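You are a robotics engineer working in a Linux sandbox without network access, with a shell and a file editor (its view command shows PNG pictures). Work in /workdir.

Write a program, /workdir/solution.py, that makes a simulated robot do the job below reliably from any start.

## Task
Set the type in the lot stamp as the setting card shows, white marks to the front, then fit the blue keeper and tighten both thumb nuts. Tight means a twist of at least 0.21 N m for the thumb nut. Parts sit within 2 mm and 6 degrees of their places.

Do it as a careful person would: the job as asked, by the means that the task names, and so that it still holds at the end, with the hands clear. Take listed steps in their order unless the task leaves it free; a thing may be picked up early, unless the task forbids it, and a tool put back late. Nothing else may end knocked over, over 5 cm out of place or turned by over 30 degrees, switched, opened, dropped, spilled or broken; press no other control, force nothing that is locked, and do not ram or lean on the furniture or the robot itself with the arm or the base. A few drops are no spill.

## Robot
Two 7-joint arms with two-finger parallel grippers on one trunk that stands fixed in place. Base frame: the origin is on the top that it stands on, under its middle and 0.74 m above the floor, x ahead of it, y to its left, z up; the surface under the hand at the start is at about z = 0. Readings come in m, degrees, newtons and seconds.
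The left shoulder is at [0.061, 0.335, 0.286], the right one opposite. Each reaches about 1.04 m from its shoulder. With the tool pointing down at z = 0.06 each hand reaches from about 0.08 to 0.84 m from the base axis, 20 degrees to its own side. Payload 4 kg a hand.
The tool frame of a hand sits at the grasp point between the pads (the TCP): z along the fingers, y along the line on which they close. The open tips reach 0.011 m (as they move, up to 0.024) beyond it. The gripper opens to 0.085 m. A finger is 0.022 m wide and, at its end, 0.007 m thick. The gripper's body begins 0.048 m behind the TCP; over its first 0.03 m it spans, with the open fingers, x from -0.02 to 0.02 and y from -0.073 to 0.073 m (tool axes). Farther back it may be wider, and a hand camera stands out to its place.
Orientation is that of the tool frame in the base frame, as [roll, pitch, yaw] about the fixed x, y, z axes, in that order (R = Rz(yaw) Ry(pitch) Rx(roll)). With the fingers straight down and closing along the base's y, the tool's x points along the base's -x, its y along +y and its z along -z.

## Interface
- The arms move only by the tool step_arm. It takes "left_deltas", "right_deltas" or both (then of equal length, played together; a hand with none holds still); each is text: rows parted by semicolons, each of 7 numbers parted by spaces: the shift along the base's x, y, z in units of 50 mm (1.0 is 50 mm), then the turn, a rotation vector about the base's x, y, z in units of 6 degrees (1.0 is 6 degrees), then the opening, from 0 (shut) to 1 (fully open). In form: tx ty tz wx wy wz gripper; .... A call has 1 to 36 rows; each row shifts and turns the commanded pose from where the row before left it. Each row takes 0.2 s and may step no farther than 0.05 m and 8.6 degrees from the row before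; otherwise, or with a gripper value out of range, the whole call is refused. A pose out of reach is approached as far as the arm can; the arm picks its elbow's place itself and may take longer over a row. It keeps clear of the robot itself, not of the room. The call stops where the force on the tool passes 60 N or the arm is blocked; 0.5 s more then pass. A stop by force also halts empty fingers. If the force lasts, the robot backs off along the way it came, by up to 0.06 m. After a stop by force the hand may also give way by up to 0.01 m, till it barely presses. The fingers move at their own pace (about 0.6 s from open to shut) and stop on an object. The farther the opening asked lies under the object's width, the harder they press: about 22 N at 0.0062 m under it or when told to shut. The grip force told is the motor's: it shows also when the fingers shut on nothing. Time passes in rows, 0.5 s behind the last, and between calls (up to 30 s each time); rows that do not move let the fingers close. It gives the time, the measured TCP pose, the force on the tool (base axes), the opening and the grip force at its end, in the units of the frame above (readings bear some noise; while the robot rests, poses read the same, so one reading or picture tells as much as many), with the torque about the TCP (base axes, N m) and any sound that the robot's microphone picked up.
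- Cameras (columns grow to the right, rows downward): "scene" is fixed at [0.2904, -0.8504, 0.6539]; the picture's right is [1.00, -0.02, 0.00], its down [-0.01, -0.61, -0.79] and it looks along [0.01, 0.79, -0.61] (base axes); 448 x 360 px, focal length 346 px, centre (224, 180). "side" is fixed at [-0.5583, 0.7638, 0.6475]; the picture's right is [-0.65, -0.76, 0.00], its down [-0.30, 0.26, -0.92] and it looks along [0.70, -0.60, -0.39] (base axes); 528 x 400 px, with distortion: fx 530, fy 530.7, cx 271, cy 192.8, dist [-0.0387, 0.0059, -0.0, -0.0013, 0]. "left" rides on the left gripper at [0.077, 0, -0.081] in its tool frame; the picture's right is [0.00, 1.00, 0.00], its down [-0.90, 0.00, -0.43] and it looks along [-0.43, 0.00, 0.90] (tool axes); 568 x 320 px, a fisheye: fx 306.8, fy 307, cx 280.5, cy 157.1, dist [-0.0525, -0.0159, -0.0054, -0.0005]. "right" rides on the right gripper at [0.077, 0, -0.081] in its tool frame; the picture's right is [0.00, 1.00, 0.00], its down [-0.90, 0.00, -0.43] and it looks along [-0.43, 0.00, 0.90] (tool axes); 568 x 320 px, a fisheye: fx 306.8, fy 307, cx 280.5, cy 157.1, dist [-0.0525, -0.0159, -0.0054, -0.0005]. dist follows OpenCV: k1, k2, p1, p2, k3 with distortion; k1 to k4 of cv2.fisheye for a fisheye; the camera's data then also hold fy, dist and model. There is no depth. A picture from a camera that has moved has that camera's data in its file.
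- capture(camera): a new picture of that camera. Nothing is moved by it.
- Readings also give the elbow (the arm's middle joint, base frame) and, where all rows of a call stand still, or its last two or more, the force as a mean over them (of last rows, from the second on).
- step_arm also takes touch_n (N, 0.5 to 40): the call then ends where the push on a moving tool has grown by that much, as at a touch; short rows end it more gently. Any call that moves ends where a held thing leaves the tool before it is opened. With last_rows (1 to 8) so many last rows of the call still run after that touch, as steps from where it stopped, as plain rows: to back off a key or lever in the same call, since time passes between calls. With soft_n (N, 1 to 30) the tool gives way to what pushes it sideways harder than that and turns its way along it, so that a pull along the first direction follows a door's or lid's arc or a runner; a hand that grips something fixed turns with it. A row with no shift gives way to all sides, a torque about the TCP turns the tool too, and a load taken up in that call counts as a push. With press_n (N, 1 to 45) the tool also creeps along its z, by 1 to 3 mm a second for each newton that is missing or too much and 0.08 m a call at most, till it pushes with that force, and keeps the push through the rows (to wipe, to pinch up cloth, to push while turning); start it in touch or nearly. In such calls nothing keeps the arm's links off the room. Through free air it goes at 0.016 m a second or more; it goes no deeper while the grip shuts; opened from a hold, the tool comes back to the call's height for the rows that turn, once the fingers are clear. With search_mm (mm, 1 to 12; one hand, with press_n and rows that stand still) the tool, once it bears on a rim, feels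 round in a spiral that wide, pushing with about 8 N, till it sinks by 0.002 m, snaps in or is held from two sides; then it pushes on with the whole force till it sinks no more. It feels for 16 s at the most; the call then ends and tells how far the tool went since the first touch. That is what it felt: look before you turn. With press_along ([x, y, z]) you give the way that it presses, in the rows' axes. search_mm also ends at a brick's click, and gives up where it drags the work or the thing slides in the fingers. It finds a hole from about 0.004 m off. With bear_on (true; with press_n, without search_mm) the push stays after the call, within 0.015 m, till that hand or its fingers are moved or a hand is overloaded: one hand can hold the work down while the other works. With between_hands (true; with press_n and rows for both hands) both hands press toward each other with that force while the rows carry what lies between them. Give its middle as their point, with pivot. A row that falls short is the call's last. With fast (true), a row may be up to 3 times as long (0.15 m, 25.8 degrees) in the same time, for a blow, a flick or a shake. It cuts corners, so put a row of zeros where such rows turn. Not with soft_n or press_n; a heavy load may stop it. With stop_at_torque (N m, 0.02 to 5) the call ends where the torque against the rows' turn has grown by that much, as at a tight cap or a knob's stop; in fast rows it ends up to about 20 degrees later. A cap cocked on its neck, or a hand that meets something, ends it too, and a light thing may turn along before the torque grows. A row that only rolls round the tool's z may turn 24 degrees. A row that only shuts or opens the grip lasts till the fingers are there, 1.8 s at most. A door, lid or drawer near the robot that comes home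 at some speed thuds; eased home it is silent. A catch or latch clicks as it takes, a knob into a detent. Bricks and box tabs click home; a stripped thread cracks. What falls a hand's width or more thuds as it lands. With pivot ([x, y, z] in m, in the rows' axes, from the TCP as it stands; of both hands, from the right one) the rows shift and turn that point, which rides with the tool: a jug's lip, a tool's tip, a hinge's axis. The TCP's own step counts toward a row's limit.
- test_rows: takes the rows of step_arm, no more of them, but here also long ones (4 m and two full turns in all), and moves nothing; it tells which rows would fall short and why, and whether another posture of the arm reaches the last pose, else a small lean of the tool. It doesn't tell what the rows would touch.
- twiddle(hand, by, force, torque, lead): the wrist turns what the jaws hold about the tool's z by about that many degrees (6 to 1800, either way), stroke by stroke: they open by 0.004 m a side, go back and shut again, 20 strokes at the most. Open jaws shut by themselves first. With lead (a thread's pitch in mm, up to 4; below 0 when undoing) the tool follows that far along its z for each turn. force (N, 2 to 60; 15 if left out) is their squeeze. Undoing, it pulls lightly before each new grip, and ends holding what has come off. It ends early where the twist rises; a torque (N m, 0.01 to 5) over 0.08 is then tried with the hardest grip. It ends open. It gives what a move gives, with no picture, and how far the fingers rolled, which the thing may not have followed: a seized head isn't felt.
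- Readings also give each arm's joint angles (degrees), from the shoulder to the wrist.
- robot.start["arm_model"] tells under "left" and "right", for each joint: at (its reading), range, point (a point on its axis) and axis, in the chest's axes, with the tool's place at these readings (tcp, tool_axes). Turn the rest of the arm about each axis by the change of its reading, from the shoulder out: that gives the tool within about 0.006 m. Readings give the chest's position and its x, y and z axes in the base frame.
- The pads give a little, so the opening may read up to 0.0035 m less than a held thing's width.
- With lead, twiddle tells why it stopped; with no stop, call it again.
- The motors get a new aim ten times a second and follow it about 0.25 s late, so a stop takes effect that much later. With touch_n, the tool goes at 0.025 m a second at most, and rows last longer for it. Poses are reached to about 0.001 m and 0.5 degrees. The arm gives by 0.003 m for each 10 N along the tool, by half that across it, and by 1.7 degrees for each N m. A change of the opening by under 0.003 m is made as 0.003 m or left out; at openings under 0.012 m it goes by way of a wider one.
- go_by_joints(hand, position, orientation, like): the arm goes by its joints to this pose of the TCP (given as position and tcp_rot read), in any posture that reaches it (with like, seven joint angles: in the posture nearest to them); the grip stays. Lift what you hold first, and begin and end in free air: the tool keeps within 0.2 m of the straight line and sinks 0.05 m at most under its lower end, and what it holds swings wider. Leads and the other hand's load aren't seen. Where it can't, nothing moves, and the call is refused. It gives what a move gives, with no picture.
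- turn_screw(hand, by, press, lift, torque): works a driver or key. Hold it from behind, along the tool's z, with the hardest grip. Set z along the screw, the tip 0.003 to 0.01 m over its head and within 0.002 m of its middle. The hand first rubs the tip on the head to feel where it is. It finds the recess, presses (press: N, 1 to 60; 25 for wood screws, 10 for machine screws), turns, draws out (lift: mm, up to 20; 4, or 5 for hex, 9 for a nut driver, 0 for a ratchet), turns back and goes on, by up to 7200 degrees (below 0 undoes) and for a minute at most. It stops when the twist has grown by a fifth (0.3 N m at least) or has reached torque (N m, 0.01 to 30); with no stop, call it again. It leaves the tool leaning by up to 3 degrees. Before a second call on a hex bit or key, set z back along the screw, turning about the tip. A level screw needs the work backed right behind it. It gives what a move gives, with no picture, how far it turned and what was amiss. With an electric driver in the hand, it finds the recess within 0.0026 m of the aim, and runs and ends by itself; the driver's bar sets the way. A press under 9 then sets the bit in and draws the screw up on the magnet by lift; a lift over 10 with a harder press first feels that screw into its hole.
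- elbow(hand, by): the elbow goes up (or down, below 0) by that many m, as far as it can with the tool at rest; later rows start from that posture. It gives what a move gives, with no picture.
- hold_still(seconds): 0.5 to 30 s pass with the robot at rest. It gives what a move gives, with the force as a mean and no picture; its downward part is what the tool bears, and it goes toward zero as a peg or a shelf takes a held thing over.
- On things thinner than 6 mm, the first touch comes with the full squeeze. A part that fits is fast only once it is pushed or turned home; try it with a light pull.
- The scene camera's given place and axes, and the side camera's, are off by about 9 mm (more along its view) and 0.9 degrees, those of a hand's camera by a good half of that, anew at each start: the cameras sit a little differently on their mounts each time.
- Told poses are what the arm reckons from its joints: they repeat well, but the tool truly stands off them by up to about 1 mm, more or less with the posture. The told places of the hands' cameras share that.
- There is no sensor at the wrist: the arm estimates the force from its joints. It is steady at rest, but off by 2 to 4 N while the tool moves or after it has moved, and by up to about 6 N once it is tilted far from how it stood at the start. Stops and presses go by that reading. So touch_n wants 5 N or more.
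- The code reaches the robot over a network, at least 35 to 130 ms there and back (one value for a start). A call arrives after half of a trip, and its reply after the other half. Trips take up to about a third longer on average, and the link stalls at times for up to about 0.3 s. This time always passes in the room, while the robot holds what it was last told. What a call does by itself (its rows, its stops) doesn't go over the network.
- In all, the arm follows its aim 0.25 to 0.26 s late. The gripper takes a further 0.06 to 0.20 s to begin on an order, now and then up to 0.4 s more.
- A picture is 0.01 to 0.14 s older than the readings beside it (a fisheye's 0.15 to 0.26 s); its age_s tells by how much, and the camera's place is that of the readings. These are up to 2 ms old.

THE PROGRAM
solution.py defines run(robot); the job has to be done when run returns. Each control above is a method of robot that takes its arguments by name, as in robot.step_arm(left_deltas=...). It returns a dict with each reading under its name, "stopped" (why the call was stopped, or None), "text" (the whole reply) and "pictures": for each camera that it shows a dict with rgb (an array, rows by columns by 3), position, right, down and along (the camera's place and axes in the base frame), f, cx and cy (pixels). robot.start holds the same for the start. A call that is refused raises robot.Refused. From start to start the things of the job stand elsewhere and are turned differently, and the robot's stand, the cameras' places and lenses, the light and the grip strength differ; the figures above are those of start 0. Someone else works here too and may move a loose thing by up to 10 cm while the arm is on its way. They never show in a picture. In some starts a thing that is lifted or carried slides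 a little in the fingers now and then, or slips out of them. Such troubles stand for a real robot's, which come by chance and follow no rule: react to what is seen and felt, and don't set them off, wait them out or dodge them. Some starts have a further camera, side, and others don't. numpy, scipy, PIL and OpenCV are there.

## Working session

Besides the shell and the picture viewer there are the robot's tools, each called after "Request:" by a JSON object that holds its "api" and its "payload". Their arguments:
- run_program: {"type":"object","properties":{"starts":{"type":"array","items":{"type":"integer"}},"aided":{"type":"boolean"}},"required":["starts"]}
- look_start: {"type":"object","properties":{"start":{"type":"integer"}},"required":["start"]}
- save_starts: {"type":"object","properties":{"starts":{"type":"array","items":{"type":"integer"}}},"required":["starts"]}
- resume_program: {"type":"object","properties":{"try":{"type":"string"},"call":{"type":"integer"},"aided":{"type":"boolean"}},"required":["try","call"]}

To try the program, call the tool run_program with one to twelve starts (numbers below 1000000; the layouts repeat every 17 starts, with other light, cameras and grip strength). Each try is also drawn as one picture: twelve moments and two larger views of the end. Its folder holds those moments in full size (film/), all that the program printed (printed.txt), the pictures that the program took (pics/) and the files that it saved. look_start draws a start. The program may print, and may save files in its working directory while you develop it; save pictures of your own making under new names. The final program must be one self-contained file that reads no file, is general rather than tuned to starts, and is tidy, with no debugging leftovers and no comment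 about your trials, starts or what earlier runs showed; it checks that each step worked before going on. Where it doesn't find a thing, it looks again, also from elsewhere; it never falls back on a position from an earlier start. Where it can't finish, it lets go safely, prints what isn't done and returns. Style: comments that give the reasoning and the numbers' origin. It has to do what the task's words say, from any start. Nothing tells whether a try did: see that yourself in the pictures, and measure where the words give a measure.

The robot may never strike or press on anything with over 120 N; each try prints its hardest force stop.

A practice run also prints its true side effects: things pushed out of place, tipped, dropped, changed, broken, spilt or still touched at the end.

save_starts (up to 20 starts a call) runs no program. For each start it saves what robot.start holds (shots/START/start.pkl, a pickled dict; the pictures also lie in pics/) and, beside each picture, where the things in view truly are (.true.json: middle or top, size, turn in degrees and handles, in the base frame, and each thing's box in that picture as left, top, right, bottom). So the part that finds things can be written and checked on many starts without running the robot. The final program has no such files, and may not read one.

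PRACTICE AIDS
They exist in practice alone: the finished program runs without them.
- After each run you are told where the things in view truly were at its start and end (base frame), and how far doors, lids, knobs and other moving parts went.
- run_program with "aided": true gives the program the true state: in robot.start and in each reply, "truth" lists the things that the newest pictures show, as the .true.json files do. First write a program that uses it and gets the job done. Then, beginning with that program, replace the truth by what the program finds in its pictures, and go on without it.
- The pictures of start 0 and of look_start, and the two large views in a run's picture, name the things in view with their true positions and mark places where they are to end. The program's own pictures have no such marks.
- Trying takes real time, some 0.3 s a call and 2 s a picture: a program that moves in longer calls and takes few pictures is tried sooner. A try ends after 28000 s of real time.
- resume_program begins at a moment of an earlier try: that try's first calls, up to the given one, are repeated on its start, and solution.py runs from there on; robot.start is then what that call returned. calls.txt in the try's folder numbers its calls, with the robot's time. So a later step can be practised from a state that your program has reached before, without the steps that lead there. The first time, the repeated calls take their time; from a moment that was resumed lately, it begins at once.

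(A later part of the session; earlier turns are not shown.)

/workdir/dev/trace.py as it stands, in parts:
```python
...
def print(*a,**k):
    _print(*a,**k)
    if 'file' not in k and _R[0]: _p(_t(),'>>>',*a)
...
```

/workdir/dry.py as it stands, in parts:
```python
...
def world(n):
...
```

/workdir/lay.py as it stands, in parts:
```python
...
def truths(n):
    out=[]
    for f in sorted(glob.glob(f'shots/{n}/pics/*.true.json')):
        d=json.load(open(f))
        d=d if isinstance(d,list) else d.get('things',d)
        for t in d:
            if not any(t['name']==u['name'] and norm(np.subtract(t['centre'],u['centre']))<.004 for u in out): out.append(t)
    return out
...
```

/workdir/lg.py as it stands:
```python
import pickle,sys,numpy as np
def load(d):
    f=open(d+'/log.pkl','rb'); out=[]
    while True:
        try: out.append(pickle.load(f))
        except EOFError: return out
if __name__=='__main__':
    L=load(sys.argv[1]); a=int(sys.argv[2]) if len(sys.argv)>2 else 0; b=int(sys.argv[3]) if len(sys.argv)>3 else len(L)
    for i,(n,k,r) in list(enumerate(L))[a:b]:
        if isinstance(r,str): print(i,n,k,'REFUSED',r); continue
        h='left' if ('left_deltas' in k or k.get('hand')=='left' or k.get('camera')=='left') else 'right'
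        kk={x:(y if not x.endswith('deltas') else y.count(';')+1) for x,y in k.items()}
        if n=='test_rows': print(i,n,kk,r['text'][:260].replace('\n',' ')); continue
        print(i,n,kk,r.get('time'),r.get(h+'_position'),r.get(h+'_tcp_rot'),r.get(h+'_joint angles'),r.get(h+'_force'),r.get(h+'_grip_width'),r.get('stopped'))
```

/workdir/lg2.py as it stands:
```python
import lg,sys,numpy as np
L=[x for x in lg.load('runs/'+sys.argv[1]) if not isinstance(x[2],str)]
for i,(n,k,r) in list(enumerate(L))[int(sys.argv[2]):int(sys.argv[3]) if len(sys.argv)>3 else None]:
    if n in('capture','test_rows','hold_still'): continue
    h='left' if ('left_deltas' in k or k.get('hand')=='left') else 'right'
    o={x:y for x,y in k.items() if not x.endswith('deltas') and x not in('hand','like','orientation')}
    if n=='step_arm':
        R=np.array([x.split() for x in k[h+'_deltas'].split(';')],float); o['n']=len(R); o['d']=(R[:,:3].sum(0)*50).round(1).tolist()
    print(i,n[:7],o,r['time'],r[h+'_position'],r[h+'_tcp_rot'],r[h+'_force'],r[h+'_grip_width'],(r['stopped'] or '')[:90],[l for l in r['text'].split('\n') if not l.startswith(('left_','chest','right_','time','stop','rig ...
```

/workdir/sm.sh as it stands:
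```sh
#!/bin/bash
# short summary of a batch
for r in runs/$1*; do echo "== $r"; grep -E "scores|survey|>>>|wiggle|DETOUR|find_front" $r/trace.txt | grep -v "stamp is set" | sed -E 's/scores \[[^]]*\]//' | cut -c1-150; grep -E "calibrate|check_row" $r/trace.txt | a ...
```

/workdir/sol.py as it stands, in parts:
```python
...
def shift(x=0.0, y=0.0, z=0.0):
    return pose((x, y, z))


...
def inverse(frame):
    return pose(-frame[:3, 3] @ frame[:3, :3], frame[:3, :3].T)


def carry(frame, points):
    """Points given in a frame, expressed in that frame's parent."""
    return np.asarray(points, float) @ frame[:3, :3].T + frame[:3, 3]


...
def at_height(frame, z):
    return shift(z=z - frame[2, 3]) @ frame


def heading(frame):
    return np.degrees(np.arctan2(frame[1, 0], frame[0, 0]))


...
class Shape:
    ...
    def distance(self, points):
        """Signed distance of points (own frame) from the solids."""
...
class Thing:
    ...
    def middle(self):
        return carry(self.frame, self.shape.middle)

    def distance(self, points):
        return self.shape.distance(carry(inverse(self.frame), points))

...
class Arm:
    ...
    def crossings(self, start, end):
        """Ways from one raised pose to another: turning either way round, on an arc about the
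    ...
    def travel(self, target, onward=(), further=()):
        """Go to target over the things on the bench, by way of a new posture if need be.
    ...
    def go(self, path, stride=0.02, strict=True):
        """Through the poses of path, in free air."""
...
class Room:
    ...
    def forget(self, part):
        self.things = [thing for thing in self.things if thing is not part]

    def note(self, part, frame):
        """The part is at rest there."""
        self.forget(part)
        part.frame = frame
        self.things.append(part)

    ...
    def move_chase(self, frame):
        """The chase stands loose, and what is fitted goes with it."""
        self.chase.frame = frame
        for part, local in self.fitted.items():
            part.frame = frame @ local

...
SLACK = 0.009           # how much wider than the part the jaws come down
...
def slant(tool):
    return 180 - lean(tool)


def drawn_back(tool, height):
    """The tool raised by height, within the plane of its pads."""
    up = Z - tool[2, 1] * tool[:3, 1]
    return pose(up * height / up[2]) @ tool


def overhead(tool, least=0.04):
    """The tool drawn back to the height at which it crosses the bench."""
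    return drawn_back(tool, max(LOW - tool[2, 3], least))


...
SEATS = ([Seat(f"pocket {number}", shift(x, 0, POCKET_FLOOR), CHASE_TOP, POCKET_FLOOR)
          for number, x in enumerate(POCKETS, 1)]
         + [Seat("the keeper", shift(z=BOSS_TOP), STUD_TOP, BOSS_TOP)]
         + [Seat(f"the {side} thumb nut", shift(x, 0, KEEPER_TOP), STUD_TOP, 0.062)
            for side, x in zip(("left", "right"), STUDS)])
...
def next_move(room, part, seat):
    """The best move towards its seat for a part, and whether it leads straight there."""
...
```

```bash
cd /workdir; awk '/check_row/{p=1} p' runs/049_start48/trace.txt | head -30 | cut -c1-180; n=$(grep "fingers met" runs/049_start48/trace.txt | head -1 | sed -E 's/.*#([0-9]+).*/\1/'); python3 lg2.py 049_start48 $((n-9)) $((n+3)) | cut -c1-250; ./sm.sh 049 | cut -c1-200 | grep -v "no way to take"
```

```text
 729.7 #439 check_row 0.76/0.13 0.77/0.13 0.89/0.13 0.87/0.13 0.94/0.14 0.93/0.14 0.95/0.14 0.90/0.13 0.74/0.13 0.77/0.13
 733.5 #443 locate_chase sup 0.77 0.77 0.77 0.76 (375.5, -29.7, -90.04)
 733.5 #443 next_move == the keeper keeper right 0/0 
 740.2 #447 confirm True (-91.5 -189.4 0.0|-171.5 0.0) sup 0.87 like 0.99
 743.6 #449 reach_round TROUBLE the fingers met something at the keeper
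 743.6 #449 >>> Trying again for the keeper: the fingers met something at the keeper.
 746.2 #450 free_hand 
 752.4 #454 locate_chase sup 0.84 0.84 0.84 0.84 (375.0, -29.9, -90.05)
 757.1 #458 confirm False (-91.7 -188.9 0.0|-171.5 0.0) sup 0.06 like 
 761.2 #462 look_down [-0.14 -0.22  0.  ]
 764.7 #466 look_down [-0.04 -0.16  0.  ]
 764.7 #466 sightings n=2 0.66(-54 -231 30)
 776.8 #474 recognise KEEPER n=2 cov 2.85 sup 0.96 (-55.1 -233.8 0.0|-171.5 0.0)
 776.8 #474 relocate 
 776.8 #474 recover 
 787.4 #478 locate_chase sup 0.89 0.89 0.89 0.90 (375.3, -29.6, -89.94)
 787.4 #478 next_move TROUBLE there is no way to take the keeper
 787.4 #478 >>> Trying again for the keeper: there is no way to take the keeper.
 789.7 #479 free_hand 
 792.6 #483 locate_chase sup 0.90 0.89 0.90 0.90 (375.3, -29.6, -89.94)
 802.3 #487 confirm True (-55.3 -234.1 0.0|-171.6 0.0) sup 0.97 like 0.98
 802.3 #487 recover 
 811.2 #491 locate_chase sup 0.85 0.86 0.86 0.85 (375.4, -29.8, -89.94)
 811.2 #491 next_move TROUBLE there is no way to take the keeper
 811.2 #491 >>> Trying again for the keeper: there is no way to take the keeper.
 813.5 #492 free_hand 
 816.4 #496 locate_chase sup 0.88 0.87 0.88 0.87 (375.0, -29.7, -90.09)
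 826.1 #500 confirm True (-55.2 -233.9 0.0|-171.4 0.0) sup 0.98 like 0.97
 826.1 #500 recover 
 834.4 #504 locate_chase sup 0.87 0.86 0.87 0.86 (375.5, -29.9, -89.99)
441 step_ar {'n': 5, 'd': [-0.8, -0.3, 0.3]} 732.3 [0.3347, -0.0296, 0.1716] [179.9, 15.0, -180.0] [1.1, -2.3, -1.1] 0.0852  
445 step_ar {'n': 19, 'd': [-148.4, 91.6, -46.5]} 739.0 [0.186, 0.0615, 0.1247] [179.8, 0.0, 98.5] [1.2, -1.0, 1.4] 0.0531  
448 step_ar {'n': 5, 'd': [0.0, 0.4, -89.5]} 741.9 [0.1858, 0.0616, 0.035] [179.9, 0.1, 98.5] [0.2, 0.3, 0.8] 0.0531  
449 step_ar {'touch_n': 6.0, 'n': 5, 'd': [0.1, 0.1, -12.3]} 743.6 [0.1859, 0.0618, 0.0282] [179.9, 0.0, 98.5] [-0.2, -0.5, 2.2] 0.0537 stopped in row 5 (right hand): the force on the tool changed by as much as was asked; the  
450 step_ar {'n': 10, 'd': [-0.2, -0.0, 96.8]} 746.2 [0.1861, 0.0619, 0.1249] [179.8, 0.0, 98.5] [1.9, -0.7, 0.5] 0.0531  
== runs/049_start41
 141.3 #98  margins [0.06 0.22 0.17 0.18 0.14 0.17 0.25 0.18 0.18 0.08]
 306.4 #150 survey 1KRG_3452_7P
 353.0 #173 wiggle 0.0014 (-92.8 0.7 20.1|0.0 0.2)
 447.6 #244 wiggle 0.0014 (-42.2 0.0 20.0|0.1 0.2)
left 0.99 right 0.92 marks>=0.65/0.13
15:890 15:900 15:362! 35:1! 35:1! 15:880 15:900 15:397! 35:11! 35:1! 
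== runs/049_start42
 142.9 #96  margins [0.08 0.26 0.18 0.2  0.15 0.16 0.26 0.18 0.2  0.08]
 237.2 #133 survey 1KRG_3452_7P
left 0.97 right 0.88 marks>=0.64/0.13
15:780 15:900 15:502! 35:60 35:29! 35:60 35:60 35:60 35:60 24:2! 15:880 15:900 15:371! 35:60 35:60 35:16! 35:60 35:60 35:31! 
== runs/049_start43
 153.6 #102  margins [0.08 0.27 0.17 0.16 0.19 0.21 0.32 0.25 0.23 0.1 ]
 264.3 #142 survey 1KRG_3452_7P
 538.4 #348 wiggle 0.0014 (43.9 0.7 20.6|-0.3 0.1)
1042.0 #538 >>> Trying again for the right thumb nut: the thumb nut has slipped out of the fingers.
left 0.97 right 0.91 marks>=0.81/0.13
15:880 15:900 15:298 15:96! 35:60 35:60 35:60 35:29! 35:60 35:60 24:2! 15:880 15:900 15:373! 35:60 35:60 35:60 35:60 35:60 35:60 24:17! 
== runs/049_start44
 230.8 #108  margins [0.09 0.29 0.19 0.18 0.18 0.2  0.32 0.23 0.22 0.1 ]
 360.6 #156 survey 1KRG_3452_7P
 497.9 #249 next_move == pocket 5 spacer left 30/30 DETOUR
 665.9 #369 >>> Trying again for pocket 9: the piece of type has slipped.
 735.3 #408 next_move == pocket 10 spacer left 15/15 DETOUR
 750.3 #417 >>> Trying again for pocket 10: the fingers did not close on the spacer.
 815.3 #446 next_move == pocket 10 spacer left 30/30 DETOUR
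 867.7 #467 next_move == pocket 10 spacer left 30/60 DETOUR
 949.0 #518 >>> Trying again for pocket 11: the piece of type has slipped.
right 0.96 left 0.93 marks>=0.68/0.13
15:820 15:890 15:450! 35:0! 35:1! 15:860 15:900 15:398! 35:1! 35:1! 
== runs/049_start45
 171.6 #103  margins [0.09 0.3  0.16 0.21 0.19 0.21 0.35 0.29 0.24 0.09]
 279.1 #142 survey 1KRG_3452_7P
 434.4 #242 next_move == pocket 5 spacer left 2/60 DETOUR
1142.5 #550 next_move == the right thumb nut thumb nut left 15/15 DETOUR
left 0.99 right 0.97 marks>=0.69/0.14
15:890 15:900 15:373! 35:60 35:30! 35:60 35:60 35:60 35:60 24:2! 15:870 15:900 15:399! 35:60 35:60 35:60 35:2! 35:60 35:34! 
== runs/049_start46
 171.7 #104  margins [0.08 0.29 0.21 0.16 0.18 0.21 0.34 0.25 0.23 0.1 ]
 288.2 #145 survey 1KRG_3452_7P
 357.1 #183 >>> Trying again for pocket 2: the piece of type has slipped.
 491.1 #235 find_front (217.2 27.6 8.0|-2.1 0.0) 0.17 False
 925.7 #531 next_move == the left thumb nut thumb nut right 45/45 DETOUR
 980.0 #562 >>> Trying again for the left thumb nut: the thumb nut has slipped out of the fingers.
1281.5 #629 next_move == the right thumb nut thumb nut right 15/15 DETOUR
1340.1 #658 >>> Trying again for the right thumb nut: the thumb nut has slipped out of the fingers.
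1400.9 #690 next_move == the right thumb nut thumb nut right 30/60 DETOUR
1445.8 #710 next_move == the right thumb nut thumb nut left 30/60 DETOUR
1481.1 #726 >>> Trying again for the right thumb nut: the thumb nut has slipped out of the fingers.
1511.5 #749 next_move == the right thumb nut thumb nut left 60/30 DETOUR
1549.8 #767 next_move == the right thumb nut thumb nut right 60/30 DETOUR
1566.1 #773 >>> Trying again for the right thumb nut: the thumb nut is not in its place.
1626.5 #802 next_move == the right thumb nut thumb nut right 30/60 DETOUR
left 0.97 right 0.87 marks>=0.66/0.13
15:800 15:900 15:450! 35:1! 35:1! 15:850 15:900 15:399! 35:11! 35:1! 
== runs/049_start47
 170.0 #99  margins [0.1  0.29 0.16 0.2  0.2  0.2  0.32 0.24 0.24 0.11]
 254.8 #135 survey 1KRG_3452_7P
 297.3 #157 wiggle 0.0014 (-93.1 0.5 19.9|0.1 0.0)
 364.7 #205 wiggle 0.0014 (-59.1 0.2 20.0|0.1 0.3)
 399.7 #230 wiggle 0.0014 (-41.3 0.1 20.3|-0.1 0.2)
 496.8 #301 wiggle 0.0014 (9.5 -0.1 19.9|-0.2 0.1)
 532.3 #326 wiggle 0.0014 (26.1 0.3 20.1|-0.0 0.1)
 570.2 #351 wiggle 0.0014 (43.1 0.1 20.2|0.1 0.1)
 649.7 #401 wiggle 0.0014 (77.0 0.2 20.1|-0.1 0.0)
left 0.97 right 0.94 marks>=0.76/0.13
15:890 15:900 15:373! 35:60 35:2! 35:60 35:22! 15:850 15:890 15:425! 35:2! 35:60 35:60 35:60 35:60 35:60 24:1! 
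== runs/049_start48
 145.6 #97  margins [0.07 0.31 0.19 0.18 0.18 0.21 0.33 0.26 0.22 0.1 ]
 234.7 #133 survey 1KRG_3452_7P
 301.1 #159 wiggle 0.0014 (-93.2 0.1 19.8|-0.1 0.1)
 338.6 #184 wiggle 0.0014 (-76.3 0.0 20.0|0.0 0.2)
 498.2 #284 wiggle 0.0014 (-8.1 0.3 20.0|-0.4 0.1)
 675.9 #404 wiggle 0.0014 (77.5 -0.1 19.8|0.0 0.1)
 712.1 #429 wiggle 0.0014 (93.8 0.3 19.7|-0.2 0.1)
 743.6 #449 >>> Trying again for the keeper: the fingers met something at the keeper.
1448.3 #854 >>> Stopped, because the keeper could not be fitted. Not done: the keeper, the left thumb nut, the right thumb nut.
left 0.97 right 0.94 marks>=0.74/0.13

== runs/049_start49
 139.1 #95  margins [0.06 0.32 0.2  0.15 0.18 0.21 0.32 0.31 0.27 0.11]
 225.7 #130 survey 1KRG_3452_7P
 287.4 #154 wiggle 0.0014 (-93.3 -0.6 20.1|0.0 0.2)
 353.6 #202 wiggle 0.0014 (-59.7 -0.5 19.8|-0.2 0.1)
 387.9 #227 wiggle 0.0014 (-42.1 -0.0 20.0|-0.1 0.1)
 427.6 #252 wiggle 0.0014 (-25.9 -0.4 19.8|-179.8 0.2)
 463.1 #277 wiggle 0.0014 (-8.6 -0.1 19.8|-0.1 0.1)
 498.4 #302 wiggle 0.0014 (8.4 -0.2 19.9|0.1 0.1)
 533.3 #327 wiggle 0.0014 (25.3 -0.8 20.0|-0.2 0.1)
 569.8 #352 wiggle 0.0014 (42.4 -0.4 19.9|0.1 0.1)
 639.5 #400 wiggle 0.0014 (77.3 -0.3 20.3|-0.2 0.2)
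 673.2 #425 wiggle 0.0014 (93.6 -0.5 19.8|0.1 0.3)
left 0.98 right 0.97 marks>=0.72/0.12
15:780 15:900 15:491! 35:60 35:60 35:60 35:60 35:60 35:60 24:12! 15:820 15:900 15:425! 35:60 35:60 35:60 35:60 35:60 35:60 24:60 24:11! 
== runs/049_start50
 162.5 #101  margins [0.09 0.32 0.16 0.18 0.19 0.19 0.34 0.28 0.25 0.1 ]
 259.8 #138 survey 1KRG_3452_7P
 324.8 #164 wiggle 0.0014 (-93.1 -0.2 19.9|-0.2 0.1)
 361.1 #189 wiggle 0.0014 (-76.0 0.3 20.1|-0.4 0.1)
left 0.97 right 0.94 marks>=0.75/0.13
15:890 15:900 15:361! 35:1! 35:60 35:60 35:60 35:60 35:60 24:1! 15:840 15:900 15:425! 35:60 35:60 35:11! 35:17! 
== runs/049_start51
 146.3 #95  margins [0.08 0.29 0.17 0.18 0.2  0.2  0.3  0.26 0.22 0.1 ]
 246.6 #133 survey 1KRG_3452_7P
 310.8 #157 wiggle 0.0014 (-92.9 0.3 19.9|-0.2 0.2)
 381.0 #205 wiggle 0.0014 (-59.1 -0.3 20.0|-0.3 0.1)
 528.7 #302 wiggle 0.0014 (8.6 0.1 19.5|0.1 0.1)
 547.8 #318 >>> Trying again for pocket 8: the piece of type has slipped out of the fingers.
 591.1 #346 next_move == pocket 8 piece of type right 30/60 DETOUR
 634.2 #368 find_front (-121.0 -98.0 0.0|179.3 0.0) 0.17 False
 737.2 #434 wiggle 0.0014 (59.3 0.3 19.8|0.1 0.0)
 761.4 #452 >>> Trying again for pocket 11: the piece of type has slipped out of the fingers.
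 815.2 #480 next_move == pocket 11 piece of type right 30/30 DETOUR
 857.6 #499 next_move == pocket 11 piece of type right 30/60 DETOUR
 903.7 #521 find_front (-121.2 -98.1 0.0|90.2 0.0) 0.17 False
left 0.98 right 0.95 marks>=0.74/0.13
15:890 15:900 15:372! 35:2! 35:60 35:60 35:60 35:11! 15:880 15:900 15:373! 35:60 35:60 35:60 35:60 35:60 35:60 24:22! 
== runs/049_start52
 196.0 #114  margins [0.05 0.28 0.19 0.19 0.12 0.2  0.33 0.17 0.22 0.12]
 297.1 #152 survey 1KRG_3452_7P
 338.7 #173 wiggle 0.0014 (-93.3 -0.2 20.2|0.0 0.1)
 553.4 #321 wiggle 0.0014 (9.0 -0.0 20.2|-0.1 0.2)
 620.7 #369 wiggle 0.0014 (42.2 -0.2 19.9|0.2 0.1)
 625.8 #374 next_move == pocket 10 spacer right 30/30 DETOUR
 648.0 #388 >>> Trying again for pocket 10: the spacer has slipped out of the fingers.
 675.3 #411 next_move == pocket 10 spacer left 45/45 DETOUR
left 0.96 right 0.94 marks>=0.67/0.13
15:890 15:900 15:290 15:73! 35:11! 35:1! 15:890 15:900 15:390! 35:1! 35:2! 
```

View /workdir/runs/049_start46/film.png

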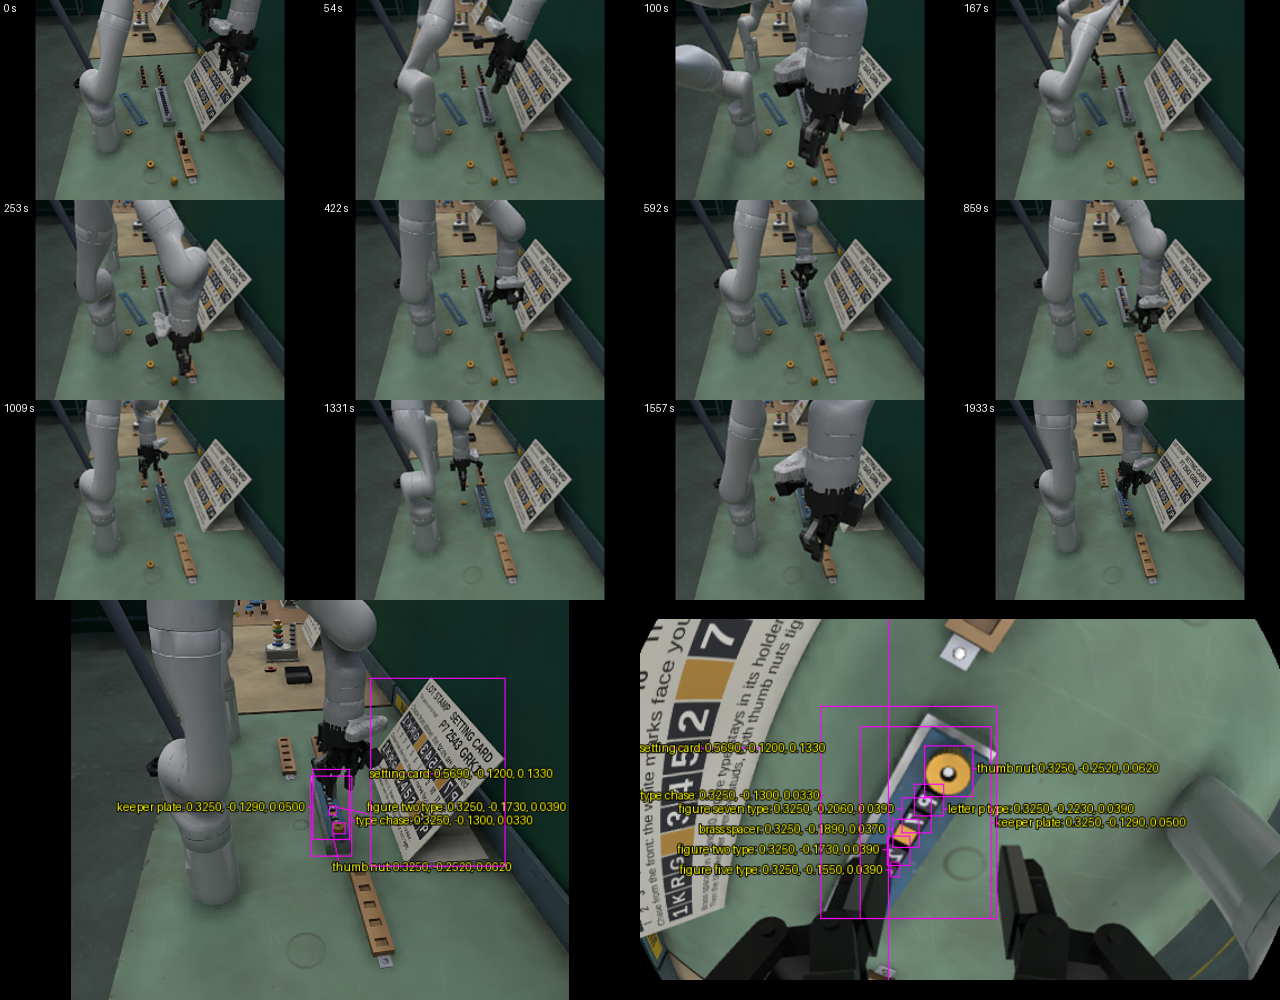

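```bash
cd /workdir; cat dry.py; python3 -c "
import lay
from sol import *
for n in range(17):
    T=lay.truths(n); print(n,len([t for t in T if 'type' in t['name']]),[ (t['name'].split()[0][:3],*t['centre'][:2],t['yaw']) for t in T if t['name'] in('keeper plate','setting card')])"
```

```text
import sys,time,numpy as np,lay
from sol import *
from mock import Mock
SEAT={}
for row,(x0,y) in zip(('12345','7CFGJ','KPR'),((-.384,-.08),(-.384,.03),(.216,.03))):
    for i,c in enumerate(row): SEAT[c]=(x0+.042*i,y)
CARDS={0:(0.568,-0.075,-85)}
def world(n):
    m=Mock(n); room=Room(m); T=lay.truths(n); C=lay.chase_of(T)
    room.chase=Thing(CHASE,C,'chase'); room.things=[room.chase]+[Thing(HOLDER,C@shift(x,y),'holder') for x,y in((-.3,-.08),(-.3,.03),(.3,.03))]
    room.things+=[Thing(TYPE,C@shift(*SEAT[c],.008),c) for c in SEAT]
    room.walls=[Thing(Shape([((-2,.33,0),(2,1,2))]),C)]
    card=C@shift(0,.14)
    for t in T:
        F=flat(*t['centre'][:2],t['yaw'])
        if 'card' in t['name']: card=F@shift(0,-.0965)
        if 'nut' in t['name']: room.things.append(Thing(NUT,F,'nut'))
        if 'keeper' in t['name']: room.things.append(Thing(KEEPER,F,'keeper'))
        if 'spacer' in t['name']:
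            if t['tilt']==90: F=F@shift(z=.01)@turn(X,90)@shift(z=-.017)
            if t['tilt']==61: F=F@shift(z=.014)@turn(Y,-61)@shift(z=-.017)
            room.things.append(Thing(SPACER,F,'_'))
    room.walls.append(Thing(CARD,card@turn(X,62)))
    room.worker=room.arms[n!=10]
    for a in room.arms: a.calibrated=True
    return m,room
def do(m,room,part,goals,log):
    for k in range(4):
        t=time.time(); final=True
        mv=direct_move(room,part,goals)
        if mv is None: final=False; mv=detour(room,part)
        if mv is None: log.append(part.name+':NONE'); return
        a=mv.arm; log.append('%s:%s%d/%d%s'%(part.name,a.name[0],slant(mv.pick).round(),slant(mv.place).round(),'' if final else '*'))
        try:
            a.set_grip(.085); a.travel(overhead(mv.pick),[mv.pick]); a.set_grip(mv.grasp.width); a.go([mv.pick]); room.things.remove(part); a.load=part; a.hold=inverse(mv.grasp.tool)
            a.go([overhead(mv.pick)]); a.travel(overhead(mv.place),[mv.place]); a.go([mv.place]); a.load=None; part.frame=mv.goal; part.set_aside=True; room.things.append(part); a.go([overhead(mv.place)])
        except Trouble as e: log.append('TROUBLE(%s)'%e); a.load=None; return
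        if time.time()-t>8: log.append('[%ds]'%(time.time()-t))
        if final: return
if __name__=='__main__':
  for n in map(int,sys.argv[1:]):
    t=time.time(); m,room=world(n); C=room.chase.frame; log=[]; done=[]
    for a in room.arms: a.go([at_height(a.tool,.36)])
    for c,x in list(zip('1KRG_3452_7P',POCKETS))+[('keeper',0),('nut',-.122),('nut',.122)]:
        p=[t for t in room.things if t.name==c and t not in done][0]; done.append(p)
        G=C@shift(x,0,{'keeper':.046,'nut':.054}.get(c,.02))
        do(m,room,p,G,log)
    print(n,' '.join(log),'|',round(m.t),m.calls,round(m.least,3),m.bad,round(time.time()-t))
0 11 [('kee', 0.19, -0.144, 82.0)]
1 10 [('kee', 0.142, 0.067, 72.0), ('set', 0.555, -0.096, -91.0)]
2 10 [('kee', 0.166, 0.009, 84.0), ('set', 0.563, 0.087, -95.0)]
3 10 [('kee', 0.184, 0.002, -67.0), ('set', 0.556, -0.028, -91.0)]
4 10 [('kee', 0.127, -0.087, 100.0), ('set', 0.526, 0.008, -92.0)]
5 10 [('kee', 0.263, -0.09, -77.0), ('set', 0.564, -0.029, -84.0)]
6 11 [('kee', 0.246, -0.075, -67.0)]
7 11 [('kee', 0.205, 0.002, 101.0)]
8 11 [('kee', 0.24, -0.065, -98.0)]
9 10 [('kee', 0.207, 0.044, -70.0), ('set', 0.619, -0.093, -94.0)]
10 10 [('kee', 0.268, 0.386, 9.0), ('set', 0.49, -0.034, -131.0)]
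11 10 [('kee', 0.257, -0.187, -78.0), ('set', 0.589, -0.101, -92.0)]
12 10 [('kee', 0.165, -0.11, -71.0), ('set', 0.569, -0.12, -93.0)]
13 11 [('kee', 0.164, -0.148, -46.0)]
14 11 [('kee', 0.186, 0.062, -81.0)]
15 10 [('kee', 0.209, -0.014, 97.0), ('set', 0.59, 0.033, -100.0)]
16 10 [('kee', 0.128, 0.069, 102.0), ('set', 0.597, -0.196, -88.0)]
```

```bash
cd /workdir; cat > dry2.py <<'E'
"""displaced parts: python3 dry2.py name count seed [run]"""
import sys,time,numpy as np,lay,multiprocessing as mp
from sol import *
from dry import world
cv2.setNumThreads(1)
def stage(n,name,which):
    m,room=world(n); C=room.chase.frame; done=[]
    order=list('1KRG_3452_7P')+['keeper','nut','nut']; idx=[i for i,c in enumerate(order) if c==name][which if name!='keeper' else 0]
    for c,seat in list(zip(order,SEATS))[:idx]:
        p=[t for t in room.things if t.name==c and t not in done][0]; done.append(p); room.fitted[p]=seat.frame
    room.move_chase(C)
    return m,room,[t for t in room.things if t.name==name and t not in done][0],SEATS[idx]
def free(room,part,F):
    P=carry(F,np.vstack([part.shape.points,part.shape.core]))
    return min(t.distance(P).min() for t in room.obstacles if t is not part)>.003
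def one(job):
    name,seed,run=job; rng=np.random.default_rng(seed); n=int(rng.integers(17)); m,room,part,seat=stage(n,name,int(rng.integers(2)))
    for _ in range(200):
        a,d=rng.uniform(0,2*np.pi),rng.uniform(.04,.1); F=shift(d*np.cos(a),d*np.sin(a))@part.frame
        if free(room,part,F): break
    else: return seed,n,None,'nofree',0
    part.frame=F; P=(*part.middle[:2].round(3).tolist(),round(heading(F))); log=[]; t=time.time()
    for a in room.arms: a.go([at_height(a.tool,.36)])
    for k in range(7):
        try: mv,final=next_move(room,part,seat)
        except Trouble: log.append('NONE'); break
        a=mv.arm; log.append('%s%d/%d%s%s'%(a.name[0],slant(mv.pick).round(),slant(mv.place).round(),'' if final else '*','@%d'%round(1000*carry(mv.grasp.tool,(0,0,.02))[0]) if name=='keeper' else ''))
        if run:
            try:
                a.grip=mv.grasp.width+SLACK; a.travel(overhead(mv.pick),[mv.pick],[[*w,mv.place] for w in a.crossings(overhead(mv.pick),overhead(mv.place))]); a.go([mv.pick]); room.forget(part); a.load=part; a.hold=inverse(mv.grasp.tool)
                a.go([overhead(mv.pick)]); a.travel(drawn_back(overhead(mv.place),.025*(not final)),[mv.place]); a.go([mv.place]); a.load=None; a.go([overhead(mv.place)])
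            except Trouble as e:
                log.append('TROUBLE(%s%s)'%('loaded ' if a.load else '',str(e)[-40:])); a.load=None; room.note(part,part.frame); continue
        room.note(part,mv.goal); part.set_aside=True
        if final: break
    else: log.append('NONE(endless)')
    return seed,n,P,' '.join(log),time.time()-t
if __name__=='__main__':
    name,count,seed=sys.argv[1],int(sys.argv[2]),int(sys.argv[3]); run=len(sys.argv)>4; bad=0; direct=0
    seeds=range(seed,seed+count) if count else map(int,sys.argv[4].split(','))
    with mp.Pool(2) as p:
        for s,n,P,log,t in p.imap(one,[(name,s,run) for s in seeds]):
            bad+='NONE' in log; direct+=' ' not in log and 'NONE' not in log
            if 'NONE' in log or 'TROUBLE' in log or t>25 or not count: print(s,n,P,log,'%ds'%t,flush=True)
    print(name,'none',bad,'direct',direct,'of',count)
E
export OMP_NUM_THREADS=1 OPENBLAS_NUM_THREADS=1; time python3 dry2.py keeper 200 0
```

```text
11 2 (0.09, 0.009, 84) NONE 0s
33 14 (0.1, 0.023, -81) NONE 0s
38 4 (0.127, -0.004, 100) NONE 0s
48 2 (0.108, -0.031, 84) NONE 0s
65 2 (0.104, 0.002, 84) NONE 0s
66 16 (0.112, 0.027, 102) NONE 0s
71 16 (0.093, 0.03, 102) NONE 0s
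74 3 (0.104, -0.008, -67) NONE 0s
97 2 (0.101, 0.038, 84) NONE 0s
107 1 (0.135, -0.002, 72) NONE 0s
121 4 (0.1, -0.002, 100) NONE 0s
125 7 (0.142, 0.005, 101) NONE 0s
160 1 (0.09, 0.034, 72) NONE 0s
161 16 (0.119, 0.015, 102) NONE 0s
165 9 (0.131, 0.004, -70) NONE 0s
keeper none 15 direct 171 of 200
real	0m15.174s
user	0m29.605s
sys	0m0.142s
```

```bash
cd /workdir; export OMP_NUM_THREADS=1 OPENBLAS_NUM_THREADS=1; time timeout 280 python3 dry2.py nut 150 0; time timeout 280 python3 dry2.py _ 150 0
```

```text
53 12 (0.129, -0.346, -118) NONE 3s
110 10 (0.041, 0.063, 55) NONE 4s
115 10 (0.065, 0.025, 55) NONE 3s
nut none 3 direct 116 of 150
148 1 (0.133, -0.322, -56) NONE 1s
_ none 1 direct 125 of 150
real	1m14.520s
user	2m26.516s
sys	0m1.180s

real	0m26.585s
user	0m50.599s
sys	0m0.221s
```

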